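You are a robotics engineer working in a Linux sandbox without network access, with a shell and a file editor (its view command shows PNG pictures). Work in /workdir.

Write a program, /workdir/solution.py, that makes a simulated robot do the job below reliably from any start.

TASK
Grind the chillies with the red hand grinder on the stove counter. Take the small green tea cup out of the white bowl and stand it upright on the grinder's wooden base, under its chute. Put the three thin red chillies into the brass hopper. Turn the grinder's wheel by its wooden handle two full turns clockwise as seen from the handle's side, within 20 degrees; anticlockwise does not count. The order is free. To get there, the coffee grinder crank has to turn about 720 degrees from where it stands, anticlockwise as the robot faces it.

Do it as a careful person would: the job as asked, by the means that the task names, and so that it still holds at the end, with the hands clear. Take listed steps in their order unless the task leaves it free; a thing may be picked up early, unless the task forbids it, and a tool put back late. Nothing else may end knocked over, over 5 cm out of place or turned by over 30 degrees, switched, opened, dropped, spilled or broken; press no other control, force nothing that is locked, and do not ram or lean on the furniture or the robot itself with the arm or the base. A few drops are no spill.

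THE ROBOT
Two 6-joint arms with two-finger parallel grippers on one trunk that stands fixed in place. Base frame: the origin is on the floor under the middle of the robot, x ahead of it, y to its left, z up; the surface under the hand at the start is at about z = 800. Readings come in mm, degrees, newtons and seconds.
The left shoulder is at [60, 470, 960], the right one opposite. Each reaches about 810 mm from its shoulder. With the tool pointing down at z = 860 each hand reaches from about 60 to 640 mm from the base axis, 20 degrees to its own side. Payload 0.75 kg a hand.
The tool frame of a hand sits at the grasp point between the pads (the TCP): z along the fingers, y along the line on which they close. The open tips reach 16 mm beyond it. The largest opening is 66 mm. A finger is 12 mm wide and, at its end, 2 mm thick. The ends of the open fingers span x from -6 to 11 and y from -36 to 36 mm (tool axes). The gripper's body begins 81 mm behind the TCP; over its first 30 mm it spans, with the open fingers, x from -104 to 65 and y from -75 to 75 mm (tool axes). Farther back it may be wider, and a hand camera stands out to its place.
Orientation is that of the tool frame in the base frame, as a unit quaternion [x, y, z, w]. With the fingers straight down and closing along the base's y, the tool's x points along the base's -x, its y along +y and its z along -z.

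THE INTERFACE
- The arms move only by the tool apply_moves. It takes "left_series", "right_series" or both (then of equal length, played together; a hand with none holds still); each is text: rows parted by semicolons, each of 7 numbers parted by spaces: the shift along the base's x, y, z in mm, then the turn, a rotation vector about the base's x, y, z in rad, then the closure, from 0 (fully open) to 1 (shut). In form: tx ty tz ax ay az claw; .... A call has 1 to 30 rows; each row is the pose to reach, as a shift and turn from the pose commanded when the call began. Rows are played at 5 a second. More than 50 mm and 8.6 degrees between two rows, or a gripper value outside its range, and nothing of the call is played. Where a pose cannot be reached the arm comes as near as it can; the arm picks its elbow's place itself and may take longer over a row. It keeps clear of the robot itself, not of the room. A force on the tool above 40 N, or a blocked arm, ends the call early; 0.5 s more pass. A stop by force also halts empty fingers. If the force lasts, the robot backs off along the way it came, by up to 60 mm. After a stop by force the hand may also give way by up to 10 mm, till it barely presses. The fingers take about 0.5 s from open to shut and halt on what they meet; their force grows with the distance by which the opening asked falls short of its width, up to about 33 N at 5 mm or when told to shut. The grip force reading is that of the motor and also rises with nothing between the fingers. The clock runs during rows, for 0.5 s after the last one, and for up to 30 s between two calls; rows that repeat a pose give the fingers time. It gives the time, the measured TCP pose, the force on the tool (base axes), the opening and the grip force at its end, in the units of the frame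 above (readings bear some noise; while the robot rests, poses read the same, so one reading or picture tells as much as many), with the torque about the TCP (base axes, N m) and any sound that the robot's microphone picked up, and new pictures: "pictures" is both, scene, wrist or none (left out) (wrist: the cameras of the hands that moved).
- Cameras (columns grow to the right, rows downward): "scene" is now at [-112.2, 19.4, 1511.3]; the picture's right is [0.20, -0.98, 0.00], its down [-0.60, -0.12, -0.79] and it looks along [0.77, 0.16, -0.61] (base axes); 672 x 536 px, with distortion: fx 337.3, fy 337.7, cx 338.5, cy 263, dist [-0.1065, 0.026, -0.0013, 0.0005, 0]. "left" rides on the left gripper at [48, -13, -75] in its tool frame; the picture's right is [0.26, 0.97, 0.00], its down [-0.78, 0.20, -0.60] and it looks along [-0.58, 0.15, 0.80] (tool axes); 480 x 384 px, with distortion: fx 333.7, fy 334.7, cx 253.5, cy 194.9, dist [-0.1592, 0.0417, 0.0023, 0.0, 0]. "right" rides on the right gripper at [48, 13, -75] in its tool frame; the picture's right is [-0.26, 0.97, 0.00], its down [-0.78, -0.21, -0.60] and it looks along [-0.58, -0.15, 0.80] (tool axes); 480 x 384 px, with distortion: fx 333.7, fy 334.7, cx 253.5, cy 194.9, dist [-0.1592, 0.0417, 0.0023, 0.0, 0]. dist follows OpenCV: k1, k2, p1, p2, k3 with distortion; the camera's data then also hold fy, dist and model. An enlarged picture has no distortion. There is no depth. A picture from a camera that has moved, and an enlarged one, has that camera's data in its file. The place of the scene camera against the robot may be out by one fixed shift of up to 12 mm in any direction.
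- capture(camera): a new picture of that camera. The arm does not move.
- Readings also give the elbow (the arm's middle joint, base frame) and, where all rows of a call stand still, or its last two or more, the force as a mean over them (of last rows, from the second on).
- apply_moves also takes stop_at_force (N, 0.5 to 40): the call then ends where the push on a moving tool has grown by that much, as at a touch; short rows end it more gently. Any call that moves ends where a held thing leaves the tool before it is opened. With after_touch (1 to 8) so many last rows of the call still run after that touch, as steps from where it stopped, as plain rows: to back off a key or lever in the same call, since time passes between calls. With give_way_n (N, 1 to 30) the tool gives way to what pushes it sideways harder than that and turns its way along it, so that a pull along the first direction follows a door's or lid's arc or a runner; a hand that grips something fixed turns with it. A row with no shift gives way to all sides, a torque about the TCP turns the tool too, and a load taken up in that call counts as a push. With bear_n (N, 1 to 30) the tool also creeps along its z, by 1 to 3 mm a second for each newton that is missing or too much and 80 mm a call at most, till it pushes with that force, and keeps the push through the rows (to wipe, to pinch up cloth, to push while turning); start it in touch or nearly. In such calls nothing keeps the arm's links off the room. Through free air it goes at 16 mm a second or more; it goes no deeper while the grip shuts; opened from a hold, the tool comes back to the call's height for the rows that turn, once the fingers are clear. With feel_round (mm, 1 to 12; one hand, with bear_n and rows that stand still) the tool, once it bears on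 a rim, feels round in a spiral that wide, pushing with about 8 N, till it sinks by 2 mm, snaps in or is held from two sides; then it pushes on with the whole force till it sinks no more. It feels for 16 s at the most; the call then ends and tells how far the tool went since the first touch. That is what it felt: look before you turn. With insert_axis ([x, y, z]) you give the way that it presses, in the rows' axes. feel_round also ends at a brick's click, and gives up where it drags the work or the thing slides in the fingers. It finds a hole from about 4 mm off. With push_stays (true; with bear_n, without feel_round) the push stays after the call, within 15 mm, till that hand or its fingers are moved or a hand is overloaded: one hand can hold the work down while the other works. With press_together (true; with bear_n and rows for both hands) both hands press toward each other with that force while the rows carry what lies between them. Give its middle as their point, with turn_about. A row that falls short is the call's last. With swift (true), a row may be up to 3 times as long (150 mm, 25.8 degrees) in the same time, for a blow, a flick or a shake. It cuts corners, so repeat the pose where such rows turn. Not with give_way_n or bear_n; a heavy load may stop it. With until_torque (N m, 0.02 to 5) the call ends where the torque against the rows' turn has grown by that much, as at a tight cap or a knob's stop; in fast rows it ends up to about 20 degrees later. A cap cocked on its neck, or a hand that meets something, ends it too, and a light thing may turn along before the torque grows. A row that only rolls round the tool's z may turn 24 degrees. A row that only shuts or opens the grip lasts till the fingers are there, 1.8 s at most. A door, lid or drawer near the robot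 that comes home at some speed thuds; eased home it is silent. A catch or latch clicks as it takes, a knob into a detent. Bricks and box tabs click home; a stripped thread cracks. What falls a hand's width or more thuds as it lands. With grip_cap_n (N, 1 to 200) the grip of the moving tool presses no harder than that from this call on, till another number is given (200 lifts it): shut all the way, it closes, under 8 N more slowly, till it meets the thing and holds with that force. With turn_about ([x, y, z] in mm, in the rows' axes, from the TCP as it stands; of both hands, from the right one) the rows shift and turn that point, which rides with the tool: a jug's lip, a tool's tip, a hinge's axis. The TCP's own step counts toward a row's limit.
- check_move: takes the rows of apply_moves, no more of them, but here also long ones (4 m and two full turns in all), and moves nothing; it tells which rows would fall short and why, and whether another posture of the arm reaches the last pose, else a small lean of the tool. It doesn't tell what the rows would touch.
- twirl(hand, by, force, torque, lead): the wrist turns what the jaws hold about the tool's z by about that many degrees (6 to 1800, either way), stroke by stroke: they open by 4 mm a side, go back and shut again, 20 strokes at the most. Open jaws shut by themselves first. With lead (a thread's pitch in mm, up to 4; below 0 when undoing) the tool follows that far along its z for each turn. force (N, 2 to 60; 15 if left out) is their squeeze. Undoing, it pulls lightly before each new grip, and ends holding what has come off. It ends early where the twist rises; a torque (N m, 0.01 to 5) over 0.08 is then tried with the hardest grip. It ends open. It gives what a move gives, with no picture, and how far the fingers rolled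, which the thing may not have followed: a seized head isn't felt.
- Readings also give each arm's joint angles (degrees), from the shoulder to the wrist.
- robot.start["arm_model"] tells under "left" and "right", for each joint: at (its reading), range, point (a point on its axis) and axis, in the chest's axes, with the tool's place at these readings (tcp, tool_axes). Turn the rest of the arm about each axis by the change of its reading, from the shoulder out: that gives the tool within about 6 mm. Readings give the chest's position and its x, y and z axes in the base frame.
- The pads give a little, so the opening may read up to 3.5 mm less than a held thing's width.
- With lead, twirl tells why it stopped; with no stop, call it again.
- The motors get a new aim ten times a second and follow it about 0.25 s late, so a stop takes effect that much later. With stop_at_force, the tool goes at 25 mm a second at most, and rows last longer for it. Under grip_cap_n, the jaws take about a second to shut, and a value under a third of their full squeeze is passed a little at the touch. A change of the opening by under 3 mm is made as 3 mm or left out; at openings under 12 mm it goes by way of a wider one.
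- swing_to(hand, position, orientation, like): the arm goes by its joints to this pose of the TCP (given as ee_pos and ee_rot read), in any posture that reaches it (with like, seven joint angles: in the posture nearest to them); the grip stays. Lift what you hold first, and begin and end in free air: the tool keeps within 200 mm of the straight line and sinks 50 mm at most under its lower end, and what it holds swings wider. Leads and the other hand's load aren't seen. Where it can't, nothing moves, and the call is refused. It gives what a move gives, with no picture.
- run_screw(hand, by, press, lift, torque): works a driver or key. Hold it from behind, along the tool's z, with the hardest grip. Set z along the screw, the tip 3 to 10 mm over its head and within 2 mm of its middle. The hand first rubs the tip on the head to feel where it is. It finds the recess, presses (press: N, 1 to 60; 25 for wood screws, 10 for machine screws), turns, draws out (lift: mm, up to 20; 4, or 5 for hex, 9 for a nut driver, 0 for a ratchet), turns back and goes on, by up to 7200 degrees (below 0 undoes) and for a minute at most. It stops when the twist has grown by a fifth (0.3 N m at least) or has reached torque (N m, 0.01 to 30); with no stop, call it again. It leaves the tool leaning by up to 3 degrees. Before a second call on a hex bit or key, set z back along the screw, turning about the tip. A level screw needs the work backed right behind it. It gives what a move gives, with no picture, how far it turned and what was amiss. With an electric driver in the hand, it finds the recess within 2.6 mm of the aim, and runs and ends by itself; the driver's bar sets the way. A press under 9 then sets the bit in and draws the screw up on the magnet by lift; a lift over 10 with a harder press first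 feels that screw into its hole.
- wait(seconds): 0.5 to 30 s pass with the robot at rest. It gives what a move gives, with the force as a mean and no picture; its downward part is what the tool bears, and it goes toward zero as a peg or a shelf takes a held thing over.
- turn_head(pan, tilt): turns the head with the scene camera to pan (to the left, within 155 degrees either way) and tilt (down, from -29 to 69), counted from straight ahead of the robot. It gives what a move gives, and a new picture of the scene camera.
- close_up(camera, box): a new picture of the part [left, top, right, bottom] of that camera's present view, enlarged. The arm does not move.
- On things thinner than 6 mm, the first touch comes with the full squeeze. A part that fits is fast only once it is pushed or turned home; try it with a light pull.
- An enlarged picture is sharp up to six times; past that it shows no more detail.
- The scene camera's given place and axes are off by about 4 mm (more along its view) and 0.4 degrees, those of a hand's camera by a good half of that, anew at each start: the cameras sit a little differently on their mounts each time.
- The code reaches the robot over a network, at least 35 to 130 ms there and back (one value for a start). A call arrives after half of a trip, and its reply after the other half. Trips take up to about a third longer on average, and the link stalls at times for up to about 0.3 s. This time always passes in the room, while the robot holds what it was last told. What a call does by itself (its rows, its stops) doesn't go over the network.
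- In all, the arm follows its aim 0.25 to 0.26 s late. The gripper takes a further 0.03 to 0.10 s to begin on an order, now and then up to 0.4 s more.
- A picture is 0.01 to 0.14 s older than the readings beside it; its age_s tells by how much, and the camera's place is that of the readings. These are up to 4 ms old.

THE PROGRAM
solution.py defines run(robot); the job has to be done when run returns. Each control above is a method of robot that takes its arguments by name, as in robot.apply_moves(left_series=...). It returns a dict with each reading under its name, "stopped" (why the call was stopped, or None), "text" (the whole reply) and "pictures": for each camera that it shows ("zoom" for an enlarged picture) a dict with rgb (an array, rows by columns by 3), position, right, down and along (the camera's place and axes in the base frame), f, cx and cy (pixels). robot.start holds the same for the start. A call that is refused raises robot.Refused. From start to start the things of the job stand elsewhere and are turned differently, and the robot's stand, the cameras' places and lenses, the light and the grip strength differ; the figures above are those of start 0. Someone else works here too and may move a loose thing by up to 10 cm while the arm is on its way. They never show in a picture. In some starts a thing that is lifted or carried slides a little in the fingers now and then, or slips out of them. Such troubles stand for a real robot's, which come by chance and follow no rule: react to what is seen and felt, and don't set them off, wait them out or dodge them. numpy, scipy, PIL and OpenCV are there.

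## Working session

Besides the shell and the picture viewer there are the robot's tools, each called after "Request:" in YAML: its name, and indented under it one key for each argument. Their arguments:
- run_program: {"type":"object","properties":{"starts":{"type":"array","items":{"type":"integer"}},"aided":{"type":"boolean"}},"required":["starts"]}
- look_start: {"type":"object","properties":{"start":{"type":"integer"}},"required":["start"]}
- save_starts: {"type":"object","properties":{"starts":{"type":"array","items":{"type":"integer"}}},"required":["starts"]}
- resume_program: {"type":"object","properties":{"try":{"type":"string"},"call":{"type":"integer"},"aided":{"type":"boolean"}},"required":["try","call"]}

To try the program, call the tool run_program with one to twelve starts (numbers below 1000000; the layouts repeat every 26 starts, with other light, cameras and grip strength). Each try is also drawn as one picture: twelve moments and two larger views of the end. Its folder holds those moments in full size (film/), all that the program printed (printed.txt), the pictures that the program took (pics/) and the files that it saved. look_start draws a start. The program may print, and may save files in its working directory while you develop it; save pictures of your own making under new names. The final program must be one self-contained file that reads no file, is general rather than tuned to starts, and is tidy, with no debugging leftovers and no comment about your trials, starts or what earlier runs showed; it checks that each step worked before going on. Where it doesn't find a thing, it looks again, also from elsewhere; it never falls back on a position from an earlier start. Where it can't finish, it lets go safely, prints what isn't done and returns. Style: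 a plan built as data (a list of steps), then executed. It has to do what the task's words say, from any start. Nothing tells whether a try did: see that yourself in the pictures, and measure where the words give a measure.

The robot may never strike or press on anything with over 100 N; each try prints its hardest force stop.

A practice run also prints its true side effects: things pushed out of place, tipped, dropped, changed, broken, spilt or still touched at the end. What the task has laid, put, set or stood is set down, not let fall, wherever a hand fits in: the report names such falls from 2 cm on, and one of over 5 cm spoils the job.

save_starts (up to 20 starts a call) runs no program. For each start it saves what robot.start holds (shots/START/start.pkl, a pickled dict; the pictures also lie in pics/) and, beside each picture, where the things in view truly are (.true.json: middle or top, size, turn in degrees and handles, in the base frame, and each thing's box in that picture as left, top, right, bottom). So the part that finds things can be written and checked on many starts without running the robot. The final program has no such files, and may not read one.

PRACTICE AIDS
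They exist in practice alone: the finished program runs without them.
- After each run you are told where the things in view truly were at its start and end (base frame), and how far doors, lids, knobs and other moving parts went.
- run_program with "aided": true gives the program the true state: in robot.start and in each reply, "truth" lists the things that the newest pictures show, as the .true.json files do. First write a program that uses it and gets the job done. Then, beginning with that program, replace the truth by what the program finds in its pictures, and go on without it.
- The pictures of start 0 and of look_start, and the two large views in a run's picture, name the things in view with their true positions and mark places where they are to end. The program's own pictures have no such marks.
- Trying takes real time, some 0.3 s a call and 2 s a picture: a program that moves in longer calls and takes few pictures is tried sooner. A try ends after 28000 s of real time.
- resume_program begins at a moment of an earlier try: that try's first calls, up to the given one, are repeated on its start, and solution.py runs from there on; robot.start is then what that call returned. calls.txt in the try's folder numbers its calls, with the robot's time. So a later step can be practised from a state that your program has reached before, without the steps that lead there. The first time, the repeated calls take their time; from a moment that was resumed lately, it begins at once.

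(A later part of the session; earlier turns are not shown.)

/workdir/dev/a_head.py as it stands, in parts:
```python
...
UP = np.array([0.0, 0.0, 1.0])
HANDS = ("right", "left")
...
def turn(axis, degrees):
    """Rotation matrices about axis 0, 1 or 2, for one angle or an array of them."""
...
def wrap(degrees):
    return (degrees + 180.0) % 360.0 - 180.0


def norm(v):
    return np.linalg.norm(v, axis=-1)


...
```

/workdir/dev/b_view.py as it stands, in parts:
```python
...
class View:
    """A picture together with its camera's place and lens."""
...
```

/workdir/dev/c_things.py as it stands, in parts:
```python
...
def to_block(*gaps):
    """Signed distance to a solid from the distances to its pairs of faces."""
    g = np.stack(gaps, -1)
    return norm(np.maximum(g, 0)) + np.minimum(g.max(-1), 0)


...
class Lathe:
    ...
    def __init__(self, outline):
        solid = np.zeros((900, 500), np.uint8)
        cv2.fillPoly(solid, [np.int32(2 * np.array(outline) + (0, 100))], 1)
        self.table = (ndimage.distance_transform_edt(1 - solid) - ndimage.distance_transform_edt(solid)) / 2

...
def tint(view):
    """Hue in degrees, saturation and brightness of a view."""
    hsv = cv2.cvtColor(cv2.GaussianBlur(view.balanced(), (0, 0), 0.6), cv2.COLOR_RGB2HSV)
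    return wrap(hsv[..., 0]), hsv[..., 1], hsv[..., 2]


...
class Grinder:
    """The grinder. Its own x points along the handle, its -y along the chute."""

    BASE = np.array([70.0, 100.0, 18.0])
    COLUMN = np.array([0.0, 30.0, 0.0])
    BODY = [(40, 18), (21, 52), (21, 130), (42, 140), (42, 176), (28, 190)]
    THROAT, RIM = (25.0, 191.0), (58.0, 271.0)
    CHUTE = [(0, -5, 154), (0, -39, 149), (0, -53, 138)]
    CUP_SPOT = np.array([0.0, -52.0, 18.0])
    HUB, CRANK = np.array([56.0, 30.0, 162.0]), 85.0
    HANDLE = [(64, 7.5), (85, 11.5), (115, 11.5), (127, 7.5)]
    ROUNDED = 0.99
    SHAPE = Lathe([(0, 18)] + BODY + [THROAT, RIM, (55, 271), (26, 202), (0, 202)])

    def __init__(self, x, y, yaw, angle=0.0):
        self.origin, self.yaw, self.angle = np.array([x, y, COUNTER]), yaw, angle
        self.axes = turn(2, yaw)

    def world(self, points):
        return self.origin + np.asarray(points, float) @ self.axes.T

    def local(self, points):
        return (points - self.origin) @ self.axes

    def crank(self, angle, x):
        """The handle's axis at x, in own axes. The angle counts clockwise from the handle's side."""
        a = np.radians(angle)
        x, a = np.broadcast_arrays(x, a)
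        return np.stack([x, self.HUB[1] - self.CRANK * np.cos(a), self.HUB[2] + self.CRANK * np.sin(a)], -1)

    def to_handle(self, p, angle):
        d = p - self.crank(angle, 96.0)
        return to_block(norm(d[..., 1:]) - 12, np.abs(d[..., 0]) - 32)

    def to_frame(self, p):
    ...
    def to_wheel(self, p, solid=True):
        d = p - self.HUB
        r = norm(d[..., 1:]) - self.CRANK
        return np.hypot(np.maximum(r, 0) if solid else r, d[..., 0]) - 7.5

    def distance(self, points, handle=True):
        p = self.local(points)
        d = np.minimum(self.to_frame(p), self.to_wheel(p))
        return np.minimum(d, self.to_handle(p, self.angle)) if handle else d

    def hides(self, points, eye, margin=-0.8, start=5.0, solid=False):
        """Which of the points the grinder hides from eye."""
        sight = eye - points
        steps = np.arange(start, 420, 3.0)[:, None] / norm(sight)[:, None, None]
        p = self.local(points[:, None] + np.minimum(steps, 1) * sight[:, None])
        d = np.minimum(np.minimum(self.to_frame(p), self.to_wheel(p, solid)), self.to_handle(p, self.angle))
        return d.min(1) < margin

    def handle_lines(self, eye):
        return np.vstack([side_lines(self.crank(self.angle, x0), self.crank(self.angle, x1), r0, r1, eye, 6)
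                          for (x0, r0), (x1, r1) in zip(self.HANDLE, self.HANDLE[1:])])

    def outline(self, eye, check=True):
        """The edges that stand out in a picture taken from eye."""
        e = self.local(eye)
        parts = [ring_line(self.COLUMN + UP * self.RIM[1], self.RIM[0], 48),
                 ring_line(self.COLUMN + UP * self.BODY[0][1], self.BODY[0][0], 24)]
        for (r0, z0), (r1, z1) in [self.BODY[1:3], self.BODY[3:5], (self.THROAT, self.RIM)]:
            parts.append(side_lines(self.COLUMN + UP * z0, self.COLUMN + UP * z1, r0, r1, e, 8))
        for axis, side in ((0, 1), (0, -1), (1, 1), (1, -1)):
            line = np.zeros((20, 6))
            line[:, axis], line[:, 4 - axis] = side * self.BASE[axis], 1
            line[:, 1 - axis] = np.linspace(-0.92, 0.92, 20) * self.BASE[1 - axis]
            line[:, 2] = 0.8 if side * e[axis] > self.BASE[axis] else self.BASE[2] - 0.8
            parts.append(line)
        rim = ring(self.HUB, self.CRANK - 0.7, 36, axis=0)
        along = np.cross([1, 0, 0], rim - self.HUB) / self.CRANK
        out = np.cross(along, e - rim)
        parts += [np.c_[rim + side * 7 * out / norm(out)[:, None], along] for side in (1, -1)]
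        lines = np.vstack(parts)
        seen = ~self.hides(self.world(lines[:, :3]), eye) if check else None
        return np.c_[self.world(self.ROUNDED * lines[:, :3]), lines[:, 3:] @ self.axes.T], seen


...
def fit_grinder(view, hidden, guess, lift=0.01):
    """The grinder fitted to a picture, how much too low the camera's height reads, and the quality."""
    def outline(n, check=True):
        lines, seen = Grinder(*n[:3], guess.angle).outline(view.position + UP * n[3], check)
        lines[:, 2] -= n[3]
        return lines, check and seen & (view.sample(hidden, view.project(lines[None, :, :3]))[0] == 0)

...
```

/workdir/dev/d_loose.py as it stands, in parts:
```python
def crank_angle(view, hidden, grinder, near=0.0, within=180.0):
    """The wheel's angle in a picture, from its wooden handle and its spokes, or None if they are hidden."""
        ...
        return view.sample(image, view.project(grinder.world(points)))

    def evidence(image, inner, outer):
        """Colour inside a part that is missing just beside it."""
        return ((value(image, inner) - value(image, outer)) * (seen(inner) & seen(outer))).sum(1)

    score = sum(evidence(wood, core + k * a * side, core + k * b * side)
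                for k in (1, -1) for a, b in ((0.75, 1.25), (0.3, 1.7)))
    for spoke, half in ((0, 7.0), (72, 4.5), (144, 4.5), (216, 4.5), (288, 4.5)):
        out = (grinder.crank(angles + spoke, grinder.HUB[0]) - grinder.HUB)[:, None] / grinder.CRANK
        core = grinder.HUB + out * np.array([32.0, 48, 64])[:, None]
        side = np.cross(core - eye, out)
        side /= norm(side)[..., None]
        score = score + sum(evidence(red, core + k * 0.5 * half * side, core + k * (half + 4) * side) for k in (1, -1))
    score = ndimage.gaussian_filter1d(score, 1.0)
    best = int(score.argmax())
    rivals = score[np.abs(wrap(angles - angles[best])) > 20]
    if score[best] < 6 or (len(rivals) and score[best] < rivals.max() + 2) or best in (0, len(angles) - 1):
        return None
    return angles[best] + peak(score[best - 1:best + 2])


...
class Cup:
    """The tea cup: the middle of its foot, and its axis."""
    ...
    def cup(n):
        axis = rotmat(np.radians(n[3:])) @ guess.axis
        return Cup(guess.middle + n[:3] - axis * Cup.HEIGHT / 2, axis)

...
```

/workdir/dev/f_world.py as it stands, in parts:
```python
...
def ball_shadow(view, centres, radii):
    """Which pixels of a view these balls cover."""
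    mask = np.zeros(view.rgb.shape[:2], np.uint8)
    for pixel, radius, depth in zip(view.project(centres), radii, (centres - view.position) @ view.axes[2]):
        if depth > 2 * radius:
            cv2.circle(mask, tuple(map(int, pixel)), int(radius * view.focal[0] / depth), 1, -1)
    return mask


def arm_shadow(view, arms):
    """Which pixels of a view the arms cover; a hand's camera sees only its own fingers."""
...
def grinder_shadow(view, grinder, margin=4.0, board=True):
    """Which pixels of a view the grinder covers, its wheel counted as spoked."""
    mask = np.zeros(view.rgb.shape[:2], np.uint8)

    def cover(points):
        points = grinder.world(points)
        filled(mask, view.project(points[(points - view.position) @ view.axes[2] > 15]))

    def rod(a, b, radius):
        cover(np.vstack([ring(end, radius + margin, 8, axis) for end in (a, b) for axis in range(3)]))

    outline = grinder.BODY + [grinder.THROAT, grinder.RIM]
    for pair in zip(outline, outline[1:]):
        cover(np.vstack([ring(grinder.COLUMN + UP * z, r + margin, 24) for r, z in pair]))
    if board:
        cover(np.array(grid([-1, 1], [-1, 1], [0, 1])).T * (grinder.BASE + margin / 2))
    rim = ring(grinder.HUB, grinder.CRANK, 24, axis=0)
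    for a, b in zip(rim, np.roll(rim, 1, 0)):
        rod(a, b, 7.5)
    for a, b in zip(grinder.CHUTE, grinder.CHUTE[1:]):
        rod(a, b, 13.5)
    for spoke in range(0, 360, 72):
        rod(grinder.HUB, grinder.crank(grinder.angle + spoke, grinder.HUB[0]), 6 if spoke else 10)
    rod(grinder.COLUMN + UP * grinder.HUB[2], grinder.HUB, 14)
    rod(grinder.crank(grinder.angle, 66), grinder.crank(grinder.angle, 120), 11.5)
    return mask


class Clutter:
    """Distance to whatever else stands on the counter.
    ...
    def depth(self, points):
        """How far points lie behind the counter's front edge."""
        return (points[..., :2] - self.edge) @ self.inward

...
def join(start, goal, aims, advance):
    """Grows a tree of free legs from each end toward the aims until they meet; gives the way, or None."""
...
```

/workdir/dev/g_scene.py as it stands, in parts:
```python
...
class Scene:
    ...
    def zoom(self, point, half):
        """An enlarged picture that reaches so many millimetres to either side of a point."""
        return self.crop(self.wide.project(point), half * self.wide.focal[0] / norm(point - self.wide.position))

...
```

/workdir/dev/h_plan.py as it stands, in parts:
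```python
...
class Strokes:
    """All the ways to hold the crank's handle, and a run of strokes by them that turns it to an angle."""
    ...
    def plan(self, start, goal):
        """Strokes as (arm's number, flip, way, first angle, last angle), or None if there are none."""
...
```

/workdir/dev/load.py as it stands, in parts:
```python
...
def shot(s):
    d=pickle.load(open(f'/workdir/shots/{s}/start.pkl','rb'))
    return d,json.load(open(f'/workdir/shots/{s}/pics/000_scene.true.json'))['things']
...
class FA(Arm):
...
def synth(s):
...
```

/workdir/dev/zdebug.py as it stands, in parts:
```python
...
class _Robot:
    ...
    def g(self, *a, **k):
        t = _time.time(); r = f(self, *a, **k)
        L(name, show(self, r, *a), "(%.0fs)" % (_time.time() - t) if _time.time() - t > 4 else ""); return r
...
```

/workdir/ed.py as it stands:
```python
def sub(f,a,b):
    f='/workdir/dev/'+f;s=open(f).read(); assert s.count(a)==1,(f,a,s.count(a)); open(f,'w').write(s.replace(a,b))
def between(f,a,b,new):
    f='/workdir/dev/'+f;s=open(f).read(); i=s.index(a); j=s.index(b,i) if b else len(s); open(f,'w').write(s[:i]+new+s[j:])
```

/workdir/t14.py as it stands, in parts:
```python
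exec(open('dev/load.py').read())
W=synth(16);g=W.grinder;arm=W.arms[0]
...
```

View /workdir/m0.png

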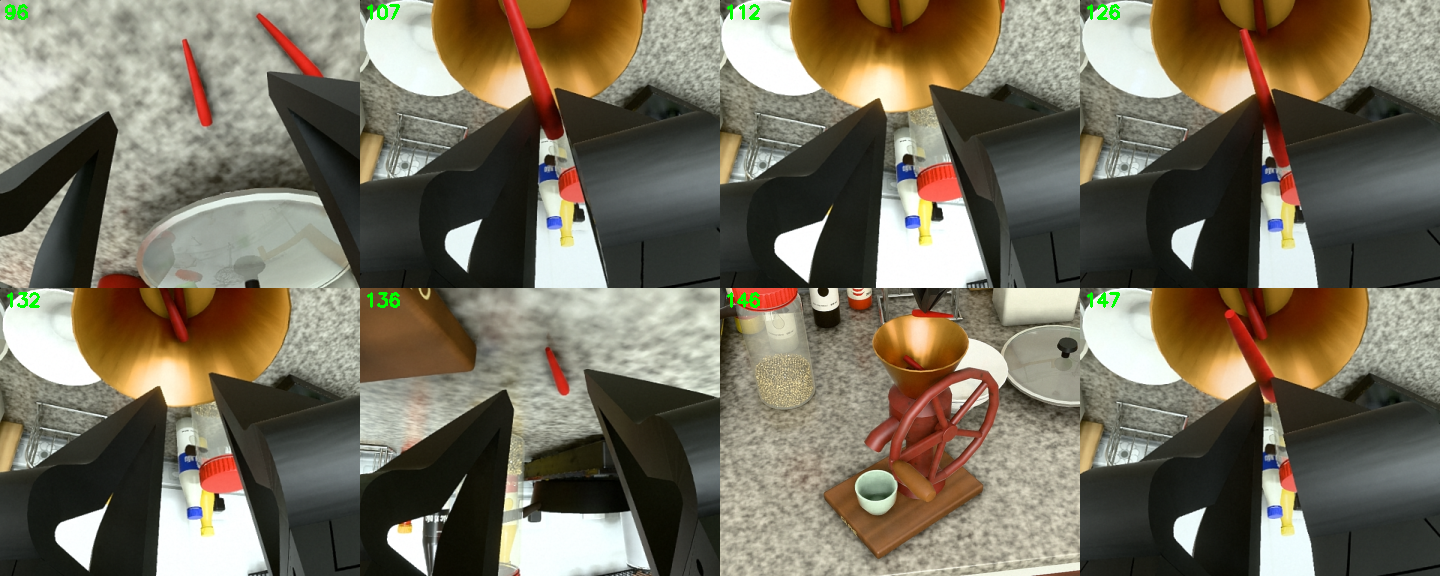

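```bash
cd /workdir; cat > t15.py <<'E'
exec(open('dev/load.py').read())
for s in range(26):
    W=synth(s);g=W.grinder
    print(s,g.origin[:2],round(g.yaw),'cup',W.cup.foot[:2],'jar local',g.local(W.jars[0])[:2],'bowl local',g.local(W.bowl.centre)[:2],'depth %.0f'%W.clutter.depth(g.origin),[tuple(np.int32(g.local(c.middle)[:2])) .__repr__().replace('np.int32','') for c in W.chillies])
for s in (0,18,6,23):
    W=synth(s);W.cup=Cup(W.grinder.world(Grinder.CUP_SPOT));t=time.time();S=Strokes(W)
    print(s,round(time.time()-t),np.minimum(S.hold.min((0,1,2)),99).astype(int),'\n    ',np.minimum(S.end.min((0,1,2)),99).astype(int))
E
python3 t15.py
```

```text
0 [520. 163.] -2 cup [635. -86.] jar local [168.3  50.9] bowl local [ 123.6 -244.8] depth 242 ['((-134), (-280))', '((-139), (72))', '((-132), (-344))']
1 [402. 109.] 36 cup [635. -86.] jar local [291.2 -89.2] bowl local [  73.9 -294.7] depth 124 ['((-58), (-251))', '((240), (141))', '((-172), (-351))']
2 [507.  99.] -90 cup [635. -86.] jar local [-109.  183.] bowl local [185. 128.] depth 229 ['((297), (-77))', '((-116), (-175))', '((223), (-39))']
3 [389.  77.] -47 cup [635. -86.] jar local [109.5 309.5] bowl local [287.   68.7] depth 111 ['((275), (-189))', '((-24), (211))', '((156), (-125))']
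4 [520.  30.] -90 cup [ 685. -136.] jar local [-128.  220.] bowl local [166. 165.] depth 192 ['((345), (60))', '((-221), (37))', '((229), (18))']
5 [413.   4.] -30 cup [ 635. -186.] jar local [187.9 228.6] bowl local [287.3 -53.5] depth 135 ['((238), (-276))', '((34), (217))', '((99), (-250))']
6 [437.  -9.] -9 cup [ 685. -136.] jar local [273.1 212.3] bowl local [264.8 -86.6] depth 109 ['((50), (-220))', '((4), (161))', '((79), (-274))']
7 [427. -70.] -149 cup [ 635. -186.] jar local [-317.1  -17.1] bowl local [-118.5  206.6] depth 149 ['((69), (243))', '((-101), (-141))', '((22), (200))']
8 [470.  30.] -90 cup [ 635. -136.] jar local [-128.  220.] bowl local [166. 165.] depth 192 ['((221), (-38))', '((-106), (13))', '((124), (-99))']
9 [485. -59.] 180 cup [ 735. -186.] jar local [-305. -167.] bowl local [-250.  127.] depth 107 ['((-74), (232))', '((-152), (-257))', '((-99), (303))']
10 [520.  30.] -90 cup [ 685. -136.] jar local [-128.  220.] bowl local [166. 165.] depth 192 ['((341), (20))', '((-178), (-7))', '((99), (-37))']
11 [503.  15.] -98 cup [ 635. -186.] jar local [-118.1  172.2] bowl local [180.7 158.7] depth 225 ['((368), (10))', '((-147), (1))', '((259), (-100))']
12 [508. -21.] -105 cup [ 685. -236.] jar local [-136.4  203.6] bowl local [161.9 226.6] depth 180 ['((177), (57))', '((-157), (23))', '((256), (56))']
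13 [458.  18.] -93 cup [ 685. -136.] jar local [-154.6  274.3] bowl local [141.9 234.7] depth 130 ['((229), (77))', '((-180), (16))', '((220), (-10))']
14 [446. -32.] -42 cup [ 685. -136.] jar local [ 91.3 337.9] bowl local [247.2  82.6] depth 118 ['((255), (-186))', '((-104), (181))', '((158), (-115))']
15 [390.  59.] -29 cup [635. -86.] jar local [190.1 275.8] bowl local [284.6  -8. ] depth 112 ['((145), (-120))', '((-53), (285))', '((41), (-164))']
16 [400. -91.] -74 cup [ 635. -286.] jar local [-15.2 306.1] bowl local [252.2 172.1] depth 122 ['((261), (-96))', '((-94), (94))', '((167), (22))']
17 [412. -29.] -68 cup [ 635. -136.] jar local [-69.2 327.8] bowl local [182.7 166.7] depth 134 ['((215), (-109))', '((-200), (212))', '((127), (-64))']
18 [428.  29.] -23 cup [635. -86.] jar local [171.2 267.1] bowl local [235.5 -25. ] depth 150 ['((103), (-295))', '((1), (196))', '((18), (-260))']
19 [440. 157.] 33 cup [635. -86.] jar local [237.4 -93.4] bowl local [  31.2 -310. ] depth 162 ['((-195), (-309))', '((172), (104))', '((-58), (-193))']
20 [120. 870.] 0 cup [ 286. 1035.] jar local [-128.  220.] bowl local [166. 165.] depth 192 ['((283), (-71))', '((-117), (-90))', '((107), (12))']
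21 [520.  80.] -90 cup [685. -86.] jar local [-128.  220.] bowl local [166. 165.] depth 192 ['((418), (40))', '((-132), (-45))', '((161), (-82))']
22 [436.  28.] -118 cup [685. -86.] jar local [-301.6  183.9] bowl local [-16.2 273.4] depth 108 ['((258), (200))', '((-192), (-28))', '((161), (7))']
23 [359. 108.] -12 cup [ 585. -136.] jar local [264.5 107.3] bowl local [ 271.8 -191.7] depth 131 ['((38), (-378))', '((122), (107))', '((57), (-207))']
24 [454. -72.] -154 cup [ 685. -236.] jar local [-314.     8.5] bowl local [-135.7  248.7] depth 126 ['((126), (238))', '((-59), (-173))', '((82), (204))']
25 [480. -12.] -47 cup [ 735. -136.] jar local [ 87.1 342.7] bowl local [264.6 101.9] depth 102 ['((188), (-184))', '((-180), (136))', '((222), (-29))']
0 1 [99 99 99 99 99 99 99  5  7  3  3  2  1  1  0  0  0  0  0  0  2  4  6  8 99 99 99 99 99 99 99 99 99 99 99 99] 
     [99 99 99 99 99 99 99 99  7  3  3  1  0  0  0  0  0  0  0  0  1  2  4  5 99 99 99 99 99 99 99 99 99 99 99 99]
18 2 [0 0 0 0 0 0 0 0 0 0 2 2 1 0 0 0 0 0 0 0 0 1 2 5 7 9 8 6 5 2 2 1 0 0 0 0] 
     [0 0 0 0 0 0 0 0 0 0 0 0 0 0 0 0 0 0 0 0 1 3 6 6 7 8 7 6 2 0 0 0 0 0 0 0]
6 2 [0 0 0 0 0 0 0 0 0 1 1 0 0 0 0 0 0 0 0 0 0 0 0 2 3 5 6 6 4 2 2 1 0 0 0 0] 
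     [0 0 0 0 0 0 0 0 0 0 0 0 0 0 0 0 0 0 0 0 0 0 0 0 1 2 3 5 1 0 0 0 0 0 0 0]
23 2 [0 0 0 0 0 0 0 0 0 0 0 0 0 0 0 0 0 0 0 0 0 1 2 2 2 3 2 3 2 2 2 1 0 0 0 0] 
     [0 0 0 0 0 0 0 0 0 0 0 0 0 0 0 0 0 0 0 0 0 0 0 0 0 5 6 1 0 0 0 0 0 0 0 0]
```

```bash
cd /workdir; ls runs/009_start0/pics runs/003_start0/pics | tr '\n' ' '; cat shots/0/pics/000_scene.true.json | python3 -c "
import json,sys
for t in json.load(sys.stdin)['things']: print(t)"; python3 - <<'E'
import cv2,glob,numpy as np
f=sorted(glob.glob('/workdir/runs/009_start0/pics/*zoom.png'))
cv2.imwrite('/workdir/m0.png',cv2.imread(f[0]))
E
```

```text
runs/003_start0/pics: 000_left.json 000_left.png 000_right.json 000_right.png 000_scene.json 000_scene.png 001_zoom.json 001_zoom.png 002_zoom.json 002_zoom.png  runs/009_start0/pics: 000_left.json 000_left.png 000_right.json 000_right.png 000_scene.json 000_scene.png 001_scene.json 001_scene.png 002_zoom.json 002_zoom.png 003_zoom.json 003_zoom.png 004_zoom.json 004_zoom.png 005_zoom.json 005_zoom.png 006_zoom.json 006_zoom.png 007_zoom.json 007_zoom.png 008_zoom.json 008_zoom.png {'name': 'tea cup', 'centre': [635.0, -86.0, 837.0], 'size': [60.0, 60.0, 45.0], 'yaw': -90.0, 'tilt': 0, 'foot_top_z': [814.0, 859.0], 'box': [422, 284, 443, 307]}
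{'name': 'coffee grinder chute', 'top': [518.0, 111.0, 818.0], 'size': [80.0, 80.0], 'yaw': -2.0}
{'name': 'chilli', 'centre': [376.0, -113.0, 805.0], 'size': [60.0, 10.0, 10.0], 'yaw': -116.0, 'tilt': 0, 'foot_top_z': [800.0, 810.0], 'box': [428, 374, 453, 389]}
{'name': 'coffee grinder', 'centre': [520.0, 163.0, 936.0], 'size': [140.0, 200.0, 271.0], 'yaw': -2.0, 'tilt': 0, 'foot_top_z': [800.0, 1071.0], 'box': [296, 226, 378, 347]}
{'name': 'chilli', 'centre': [383.0, 240.0, 805.0], 'size': [60.0, 10.0, 10.0], 'yaw': -110.0, 'tilt': 0, 'foot_top_z': [800.0, 810.0], 'box': [287, 349, 308, 361]}
{'name': 'chilli', 'centre': [376.0, -177.0, 805.0], 'size': [60.0, 10.0, 10.0], 'yaw': -12.0, 'tilt': 0, 'foot_top_z': [800.0, 810.0], 'box': [464, 376, 470, 398]}
{'name': 'coffee grinder crank', 'centre': [580.0, 178.0, 962.0], 'handles': [[614.0, 105.0, 962.0]], 'moves': 'turns', 'axis': [1.0, -0.03, 0.0], 'pivot': [565.0, 192.0, 962.0], 'now': 0.1, 'shut_open': [0.0, 360.0], 'box': [299, 241, 373, 290]}
{'name': 'hob right zone button', 'centre': [600.0, 490.0, 860.0], 'handles': [[600.0, 490.0, 861.0]], 'moves': 'slides', 'axis': [0.0, 0.0, -1.0], 'now': -0.0, 'shut_open': [0.0, 2.0], 'box': [236, 269, 243, 275]}
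{'name': 'annatto oil bottle', 'centre': [660.0, -485.0, 918.0], 'size': [76.0, 76.0, 235.0], 'yaw': -90.0, 'tilt': 0, 'foot_top_z': [800.0, 1035.0], 'box': [552, 250, 610, 327]}
{'name': 'hob plus button', 'centre': [600.0, 620.0, 860.0], 'handles': [[600.0, 620.0, 861.0]], 'moves': 'slides', 'axis': [0.0, 0.0, -1.0], 'now': -0.0, 'shut_open': [0.0, 2.0], 'box': [198, 264, 205, 269]}
```

View /workdir/m0.png

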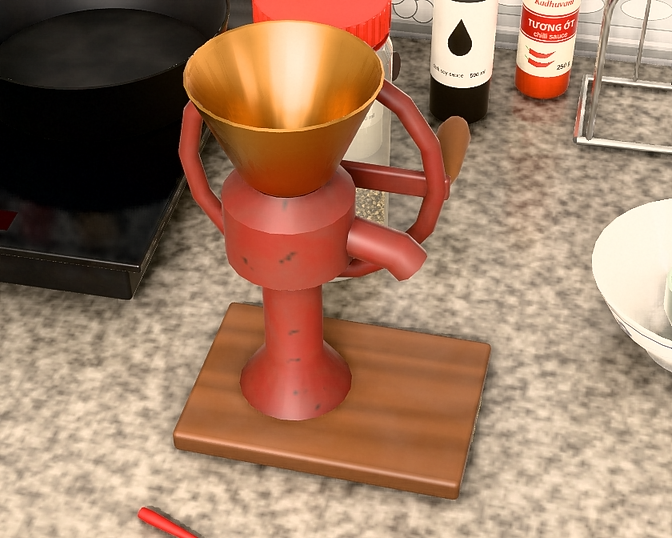

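```bash
cd /workdir; cat > t15.py <<'E'
exec(open('dev/load.py').read())
for s in (0,18):
  for dx,dy,dw in [(0,0,0),(-40,0,0),(-40,0,-25),(-30,-30,-25),(-30,30,-25),(-40,0,25),(-30,30,25),(-15,0,-25),(0,0,-25),(-80,0,0),(-80,0,-25),(-80,-40,-45),(-100,0,25),(0,0,-60),(-40,0,-60),(-40,0,60)]:
    W=synth(s);g=W.grinder;W.grinder=Grinder(g.origin[0]+dx,g.origin[1]+dy,g.yaw+dw);W.cup=None;S=Strokes(W);c,p=S.plan(0,720)
    print(s,dx,dy,dw,'%.0f'%c,p and len(p),''.join('#' if v>99 else '%x'%min(v,15) for v in S.hold.min((0,1,2)).astype(int).clip(0,100)))
E
python3 t15.py
```

```text
0 0 0 0 1000000 None #######57332110000002468############
0 -40 0 0 1000000 None 1014#83300000000000012456a#8#####831
0 -40 0 -25 1000000 None 00000014311352122325##########421000
0 -30 -30 -25 1000000 None 00000002565655###############6531000
0 -30 30 -25 1000000 None 00000013311352223335############2100
0 -40 0 25 247 17 553332100000000000000011001233333335
0 -30 30 25 1000000 None 4431000000000000000000113432433#3334
0 -15 0 -25 1000000 None 0000015##656###################41000
0 0 0 -25 1000000 None 000003##########################2100
0 -80 0 0 1000000 None 00002211000000000000012238978###5200
0 -80 0 -25 1000000 None 000000012100000000001458####64210000
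0 -80 -40 -45 1000000 None 0000000001111345######55421211210000
0 -100 0 25 98 9 000000000000000000000000000000000000
0 0 0 -60 1000000 None 00000000123################752210000
0 -40 0 -60 1000000 None 00000000011126###########22211210000
0 -40 0 60 50 7 000000000000000000000000000000000000
18 0 0 0 1000000 None 000000000022100000000125798652210000
18 -40 0 0 140 13 000000000010000000000013332111110000
18 -40 0 -25 66 9 000000000000000000000000000000000000
18 -30 -30 -25 67 9 000000000000000000000000000000000000
18 -30 30 -25 78 10 000000000000000000000000000000000000
18 -40 0 25 113 12 000000000000000000000001222223320000
18 -30 30 25 135 12 000000000000000000000001222233330000
18 -15 0 -25 89 10 000000000000000000000000000000000000
18 0 0 -25 127 13 000000000000000000000101200000000000
18 -80 0 0 93 12 000000000000000000000000000000110000
18 -80 0 -25 47 7 000000000000000000000000000000000000
18 -80 -40 -45 24 4 000000000000000000000000000000000000
18 -100 0 25 80 10 000000000000000000000000000000000000
18 0 0 -60 24 4 000000000000000000000000000000000000
18 -40 0 -60 24 4 000000000000000000000000000000000000
18 -40 0 60 51 7 000000000000000000000000000000000000
```

```bash
cd /workdir; ls runs/013_start20/pics | grep png | tr '\n' ' '; python3 - <<'E'
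import cv2,glob,numpy as np
f=sorted(glob.glob('/workdir/runs/013_start20/pics/*scene.png'))
cv2.imwrite('/workdir/m0.png',np.hstack([cv2.imread(x) for x in f[1:3]]))
E
grep -av "route\|settle" runs/013_start20/log.txt | cut -c1-170 | sed 's/ err .*//' | head -90
```

```text
000_left.png 000_right.png 000_scene.png 001_scene.png 002_scene.png 003_zoom.png 004_zoom.png 005_zoom.png 006_zoom.png 007_zoom.png 008_zoom.png 009_zoom.png 010_zoom.png 011_zoom.png 012_zoom.png 013_zoom.png 014_zoom.png 015_zoom.png 016_zoom.png 021_left.png 025_left.png 028_left.png 032_left.png 035_left.png 039_left.png 044_left.png 045_zoom.png 049_left.png 054_zoom.png 055_zoom.png 056_zoom.png 057_zoom.png 058_zoom.png 059_zoom.png 060_zoom.png 063_left.png 066_left.png 070_left.png 073_left.png 074_zoom.png 077_left.png 078_zoom.png 085_left.png 086_zoom.png 101_left.png 107_left.png 108_zoom.png 111_left.png 120_zoom.png 121_left.png 127_left.png 129_zoom.png 130_zoom.png 131_zoom.png 132_zoom.png 133_zoom.png 134_zoom.png 135_zoom.png 136_zoom.png 140_zoom.png 146_zoom.png 148_zoom.png 152_zoom.png 155_zoom.png 159_zoom.png 162_zoom.png 164_zoom.png 174_zoom.png 184_zoom.png 198_zoom.png 208_zoom.png 218_zoom.png 229_zoom.png 240_zoom.png   9     1 find_cup False None 
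  9     1 find_chillies ['[  9.8 776.5] 134 True'] 
  9     1 survey [127.1 867.1 800. ] 0.1 lift -2.1 jars [array([  -2.3, 1085. ,  800. ])] bowl None (10s)
 10     1 check_grinder False [127.1 867.1 800. ] 0.1 (6s)
 16     1 find_cup False None 
 19    13 look left sightings 1
 22    25 look left sightings 2
 24    30 look left sightings 3
 27    42 look left sightings 4
 27    42 find_cup False None 
 29    47 look left sightings 5
 29    47 find_cup False None 
 32    58 look left sightings 6
 32    58 find_cup False None 
 36    65 look left sightings 7
 37    65 find_cup True [ 294.  1032.2  814. ] 
 37    65 plan_cup left 0.5 1.1 tool z [-48.   76.  -43.8] x [ 23.4 -37.1 -89.9] to [127.2 815.1 818. ] 
 39    73 look left sightings 7
 39    73 find_cup False [ 294.  1032.2  814. ] 
 39    73 TROUBLE the cup is no longer there < take_cup < stand_cup < run < run < <module> < _run_code
 43    82 check_grinder False [127.1 867.1 800. ] 0.1 
 49    82 find_cup False None 
 51    87 look left sightings 8
 51    87 find_cup False None 
 53    92 look left sightings 9
 53    92 find_cup False None 
 56   104 look left sightings 10
 56   104 find_cup False None 
 58   108 look left sightings 11
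 59   108 find_cup True [ 291.8 1033.3  814. ] 
 59   108 plan_cup left 0.8 0.9 tool z [-54.5  61.2 -57.4] x [-38.2  42.8  81.9] to [127.2 815.1 818. ] 
 61   116 look left sightings 11
 62   116 find_cup True [ 292.9 1042.1  814. ] 
 66   122 FORCE left [17.3, 23.3, -4.4]
 68   123 look left sightings 11
 69   123 find_cup True [ 294.2 1042.   814. ] 
 75   131 grip ('left', (0, 18), 59.3) (5s)
 77   137 grip ('left', (0, 18), 59.3) (14s)
 81   156 look left sightings 12
 84   163 grip ('left', (66.0,), 65.9) (4s)
 86   166 look left sightings 13
 87   166 find_cup True [130.5 816.3 814. ] 
 87   166 plan_chilli [  9.8 776.5 804.5] left 3.6 [-10, 0, -9, 0, 0, 32] None (6s)
 89   176 look left sightings 14
 90   178 grip ('left', (32.0,), 32.0) 
 94   185 grip ('left', (0, 5), 7.4) (5s)
 97   191 check_grinder False [127.1 867.1 800. ] 0.1 
 98   191 look left sightings 15
101   197 grip ('left', (20,), 20.3) 
103   200 look left sightings 16
105   204 check_grinder False [127.1 867.1 800. ] 0.1 
111   204 find_chillies ['[ 718.1 1041.9] -135 True'] 
111   204 TROUBLE no hand can take the chilli to the hopper < plan_chilli < take_chilli < feed_chilli < run < run
111   204 TROUBLE no hand can take the chilli to the hopper < plan_chilli < take_chilli < feed_chilli < run < run
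111   204 TROUBLE no hand can take the chilli to the hopper < plan_chilli < take_chilli < feed_chilli < run < run
111   204 TROUBLE no hand can take the chilli to the hopper < plan_chilli < take_chilli < feed_chilli < run < run
111   204 TROUBLE no hand can take the chilli to the hopper < plan_chilli < take_chilli < feed_chilli < run < run
111   204 TROUBLE no hand can take the chilli to the hopper < plan_chilli < take_chilli < feed_chilli < run < run
111   204 TROUBLE no hand can take the chilli to the hopper < plan_chilli < take_chilli < feed_chilli < run < run
111   204 TROUBLE no hand can take the chilli to the hopper < plan_chilli < take_chilli < feed_chilli < run < run
111   204 TROUBLE no hand can take the chilli to the hopper < plan_chilli < take_chilli < feed_chilli < run < run
111   204 TROUBLE no hand can take the chilli to the hopper < plan_chilli < take_chilli < feed_chilli < run < run
111   204 TROUBLE no hand can take the chilli to the hopper < plan_chilli < take_chilli < feed_chilli < run < run
111   204 TROUBLE no hand can take the chilli to the hopper < plan_chilli < take_chilli < feed_chilli < run < run
111   204 TROUBLE no hand can take the chilli to the hopper < plan_chilli < take_chilli < feed_chilli < run < run
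111   204 TROUBLE no hand can take the chilli to the hopper < plan_chilli < take_chilli < feed_chilli < run < run
111   204 TROUBLE no hand can take the chilli to the hopper < plan_chilli < take_chilli < feed_chilli < run < run
111   204 TROUBLE no hand can take the chilli to the hopper < plan_chilli < take_chilli < feed_chilli < run < run
111   204 TROUBLE no hand can take the chilli to the hopper < plan_chilli < take_chilli < feed_chilli < run < run
112   204 read_wheel -134.5 (24s)
112   204 plan 48 L-14:30/225 L95:45/15 L225:30/135 L345:30/225 L455:45/15 L585:30/135 
113   223 grip ('left', (48.0,), 48.4) (7s)
115   230 check_grinder False [127.1 867.1 800. ] 0.1 
117   235 grip ('left', (0, 12), 0.0) (7s)
117   235 TROUBLE the fingers did not close on the handle < stroke < turn_wheel < run < run < <module>
118   236 grip ('left', (22.0,), 21.8) 
121   241 STOP apply_moves t: 240.9 | left_ee_pos: [230.2, 905.6, 990.6] | left_ee_rot: [0.263, 0.761, 0.333, -0.491] | left_force: [6.9, 5.9, 0.0] | left_wrist_torque: [
121   241 TROUBLE the left arm was stopped: stopped in row 14 (left hand): the force on the tool passed its limit at 40 N (the readings are from after the stop); the comm
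124   244 STOP apply_moves t: 243.8 | left_ee_pos: [233.7, 899.1, 991.2] | left_ee_rot: [0.374, 0.734, 0.25, -0.508] | left_force: [-2.8, -1.9, 2.8] | left_wrist_torque: 
124   244 TROUBLE the left arm was stopped: stopped in row 6 (left hand): the force on the tool passed its limit at 40 N (the readings are from after the stop); the comma
127   247 STOP apply_moves t: 246.8 | left_ee_pos: [235.5, 889.4, 1011.9] | left_ee_rot: [0.482, 0.688, 0.181, -0.511] | left_force: [0.9, 0.6, 1.6] | left_wrist_torque: 
127   247 TROUBLE the left arm was stopped: stopped in row 6 (left hand): the force on the tool passed its limit at 40 N (the readings are from after the stop); the comma
128   247 read_wheel -189.3 
128   247 plan 48 L-39:45/210 L10:60/330 L110:0/30 L240:30/150 L340:30/225 L450:0/0 L585:30/135 
130   252 grip ('left', (48.0,), 48.0) (7s)
132   256 check_grinder True [126.4 859.3 800. ] -5.0 
132   256 TROUBLE the grinder has been moved < stroke < turn_wheel < run < run < <module>
134   258 read_wheel -266.0 
134   258 plan 51 L-136:30/135 L-16:30/225 L93:15/0 L223:30/135 L343:30/225 L453:15/0 L585:30/135 
136   264 check_grinder False [126.4 859.3 800. ] -5.0 
```

View /workdir/m0.png

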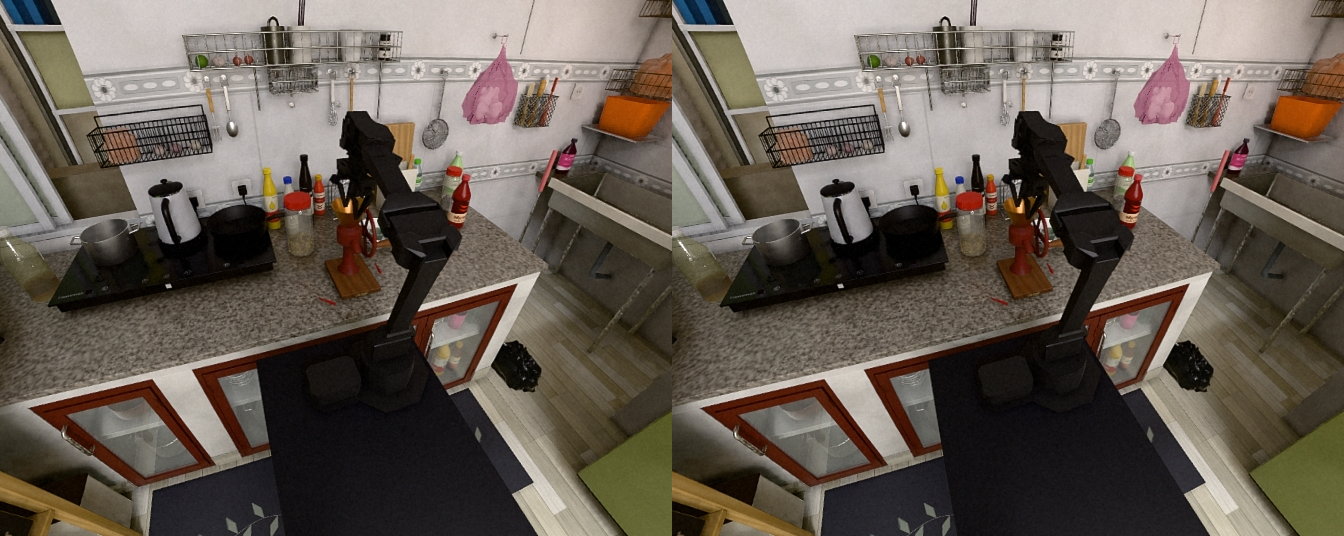

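```bash
cd /workdir; cp -r dev dev_old; cat > t16.py <<'E'
exec(open('dev/load.py').read())
ims=[]
for s in (0,3,7,9,12,16,19,21,22,24,25,14):
    st,T=shot(s);v=View(st['pictures']['scene']);b=[x for x in T if 'bottle' in x['name']]
    if not b: print(s,'none');continue
    l,t,r,bo=b[0]['box'];hue,sat,val=tint(v)
    red=(np.abs(hue)<13)&(sat>0.6)&(val>0.3)
    cx,cy=(l+r)//2,(t+bo)//2
    sl=np.s_[max(cy-60,0):cy+60,min(cx,672-45)-45:min(cx,672-45)+45]
    a=v.rgb[sl][...,::-1];m=a.copy();m[red[sl]]=(0,255,0)
    ims.append(cv2.resize(np.hstack([a,m]),(360,240)))
while len(ims)%4: ims.append(0*ims[0])
cv2.imwrite('m0.png',np.vstack([np.hstack(ims[i:i+4]) for i in range(0,len(ims),4)]))
E
python3 t16.py
```

```text
7 none
9 none
12 none
16 none
21 none
22 none
24 none
25 none
14 none
```

View /workdir/m0.png

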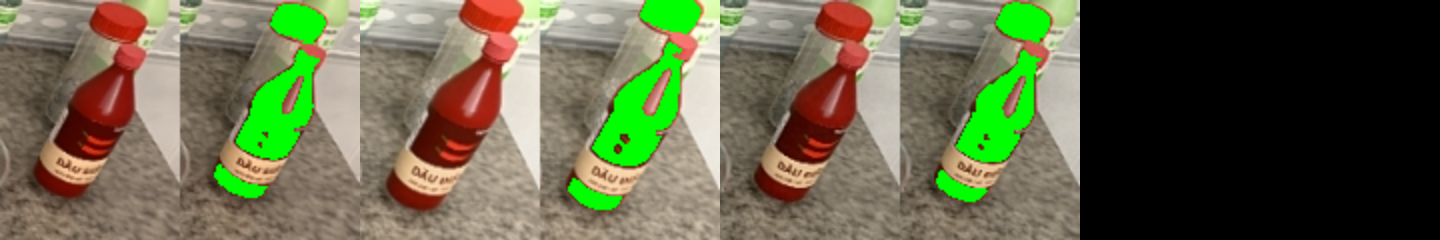

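```bash
cd /workdir; cat > e1.py <<'E'
from ed import *
# grinder with an unread wheel
sub('c_things.py','''    """The grinder. Its own x points along the handle, its -y along the chute."""''','''    """The grinder. Its own x points along the handle, its -y along the chute.

    The wheel's angle counts clockwise as seen from the handle's side, and is None until it has been read."""''')
sub('c_things.py','''yaw, angle=0.0):''','''yaw, angle=None):''')
sub('c_things.py','''"""The handle's axis at x, in own axes. The angle counts clockwise from the handle's side."""''','''"""The handle's axis at x, in own axes."""''')
sub('c_things.py','''    def to_handle(self, p, angle):
        d = p - self.crank(angle, 96.0)
        return to_block(norm(d[..., 1:]) - 12, np.abs(d[..., 0]) - 32)
''','''    def over_board(self, points):
        return (np.abs(self.local(points)) < self.BASE)[..., :2].all(-1)

    def moved(self, shift, twist):
        """The same grinder after its column has been shifted and twisted."""
        origin = self.world(self.COLUMN) + shift - turn(2, self.yaw + twist) @ self.COLUMN
        return Grinder(*origin[:2], self.yaw + twist, self.angle)

    def to_handle(self, p):
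        if self.angle is None:
            off = np.abs(norm((p - self.HUB)[..., 1:]) - self.CRANK)
        else:
            off = norm((p - self.crank(self.angle, 0.0))[..., 1:])
        return to_block(off - 12, np.abs(p[..., 0] - self.GRIP) - 32)
''')
sub('c_things.py','''    HUB, CRANK = np.array([56.0, 30.0, 162.0]), 85.0
    HANDLE = [(64, 7.5), (85, 11.5), (115, 11.5), (127, 7.5)]
''','''    HUB, CRANK, GRIP = np.array([56.0, 30.0, 162.0]), 85.0, 96.0
''')
sub('c_things.py','np.minimum(d, self.to_handle(p, self.angle)) if handle','np.minimum(d, self.to_handle(p)) if handle')
sub('c_things.py','''    def hides(self, points, eye, margin=-0.8, start=5.0, solid=False):''','''    def hides(self, points, eye, margin=-0.8, start=5.0):''')
sub('c_things.py','''self.to_wheel(p, solid)), self.to_handle(p, self.angle))''','''self.to_wheel(p, False)), self.to_handle(p))''')
between('c_things.py','    def handle_lines','    def outline(self, eye','')
between('f_world.py','    for spoke in range(0, 360, 72):','    return mask\n\n\nclass Clutter','''    rod(grinder.COLUMN + UP * grinder.HUB[2], grinder.HUB, 14)
    for angle in range(0, 360, 12) if grinder.angle is None else [grinder.angle]:
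        rod(grinder.crank(angle, 66), grinder.crank(angle, 120), 11.5)
        for spoke in [0] if grinder.angle is None else range(0, 360, 72):
            rod(grinder.HUB, grinder.crank(angle + spoke, grinder.HUB[0]), 6 if spoke else 10)
''')
E
python3 e1.py; cat > t17.py <<'E'
exec(open('dev/load.py').read())
import inspect
src=open('dev/d_loose.py').read();src=src[:src.index('# -----')]
src=src.replace("    for spoke, half in","    hs=score.copy()\n    for spoke, half in").replace("    if score[best] < 6","    print('   best %.0f score %.1f handle %.1f rival %.1f'%(angles[best],score[best],hs[best],rivals.max()))\n    if score[best] < 6")
exec(src)
def pic(f):
    d=json.load(open(f[:-4]+'.json'));d['rgb']=cv2.imread(f)[...,::-1];return d
for run in sorted(glob.glob('runs/009*')+glob.glob('runs/01[0-3]*')):
    s=int(run.split('start')[1]);st,T=shot(s%26);tg=[x for x in T if x['name']=='coffee grinder'][0]
    f=sorted(glob.glob(run+'/pics/*zoom.png'))[0];v=View(pic(f))
    arms=[FA(h,st) for h in HANDS];hid=arm_shadow(v,arms)
    g,lift,share=fit_grinder(v,hid,Grinder(*tg['centre'][:2],tg['yaw']),10);v.position=v.position+lift*UP
    print(run,g.origin[:2]-tg['centre'][:2],'%.1f %.1f %.2f'%(wrap(g.yaw-tg['yaw']),lift,share),end='');t=time.time();crank_angle(v,hid,g)
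print(time.time()-t)
E
python3 t17.py
```

```text
runs/009_start0 [ -8.3 -15. ] 0.1 -9.7 0.68   best 1 score 16.4 handle 10.6 rival 4.3
runs/009_start1 [-10.6   4.8] -0.4 1.6 0.60   best -141 score 9.2 handle 1.3 rival 8.7
runs/009_start19 [2.2 5.8] -0.1 -10.6 0.77   best -140 score 6.7 handle 0.2 rival 6.6
runs/009_start20 [ 6.9 -3.5] 0.1 -2.6 0.85   best -73 score 2.9 handle 0.0 rival 2.5
runs/009_start23 [ 6.3 -4.7] 0.8 -2.4 0.69   best 2 score 21.9 handle 16.8 rival 4.4
runs/009_start9 [ 1.3 -0.8] -0.0 -14.6 0.69   best 1 score 25.6 handle 8.0 rival 16.4
runs/010_start16 [-5.  -0.5] 0.3 1.9 0.73   best -1 score 32.4 handle 23.0 rival 11.8
runs/011_start13 [-11.6  -1.4] 0.7 -6.5 0.69   best -2 score 21.3 handle 22.4 rival 16.8
runs/011_start16 [-5.  -0.5] 0.3 1.9 0.73   best -1 score 32.3 handle 23.0 rival 11.3
runs/012_start14 [7.7 5.5] 0.0 -5.0 0.76   best -1 score 30.4 handle 21.0 rival 9.0
runs/013_start19 [2.3 5.8] -0.1 -10.5 0.81   best 98 score 7.3 handle 7.8 rival 6.3
runs/013_start20 [ 7.1 -3. ] 0.1 -2.2 0.87   best -157 score 2.9 handle 1.9 rival 2.8
runs/013_start4 [-9.8 13. ] 0.3 -6.7 0.70   best -1 score 19.7 handle 20.4 rival 15.5
runs/013_start7 [13.5  0.1] -0.4 -4.0 0.76   best -1 score 33.5 handle 15.2 rival 19.4
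1.0209434032440186
```

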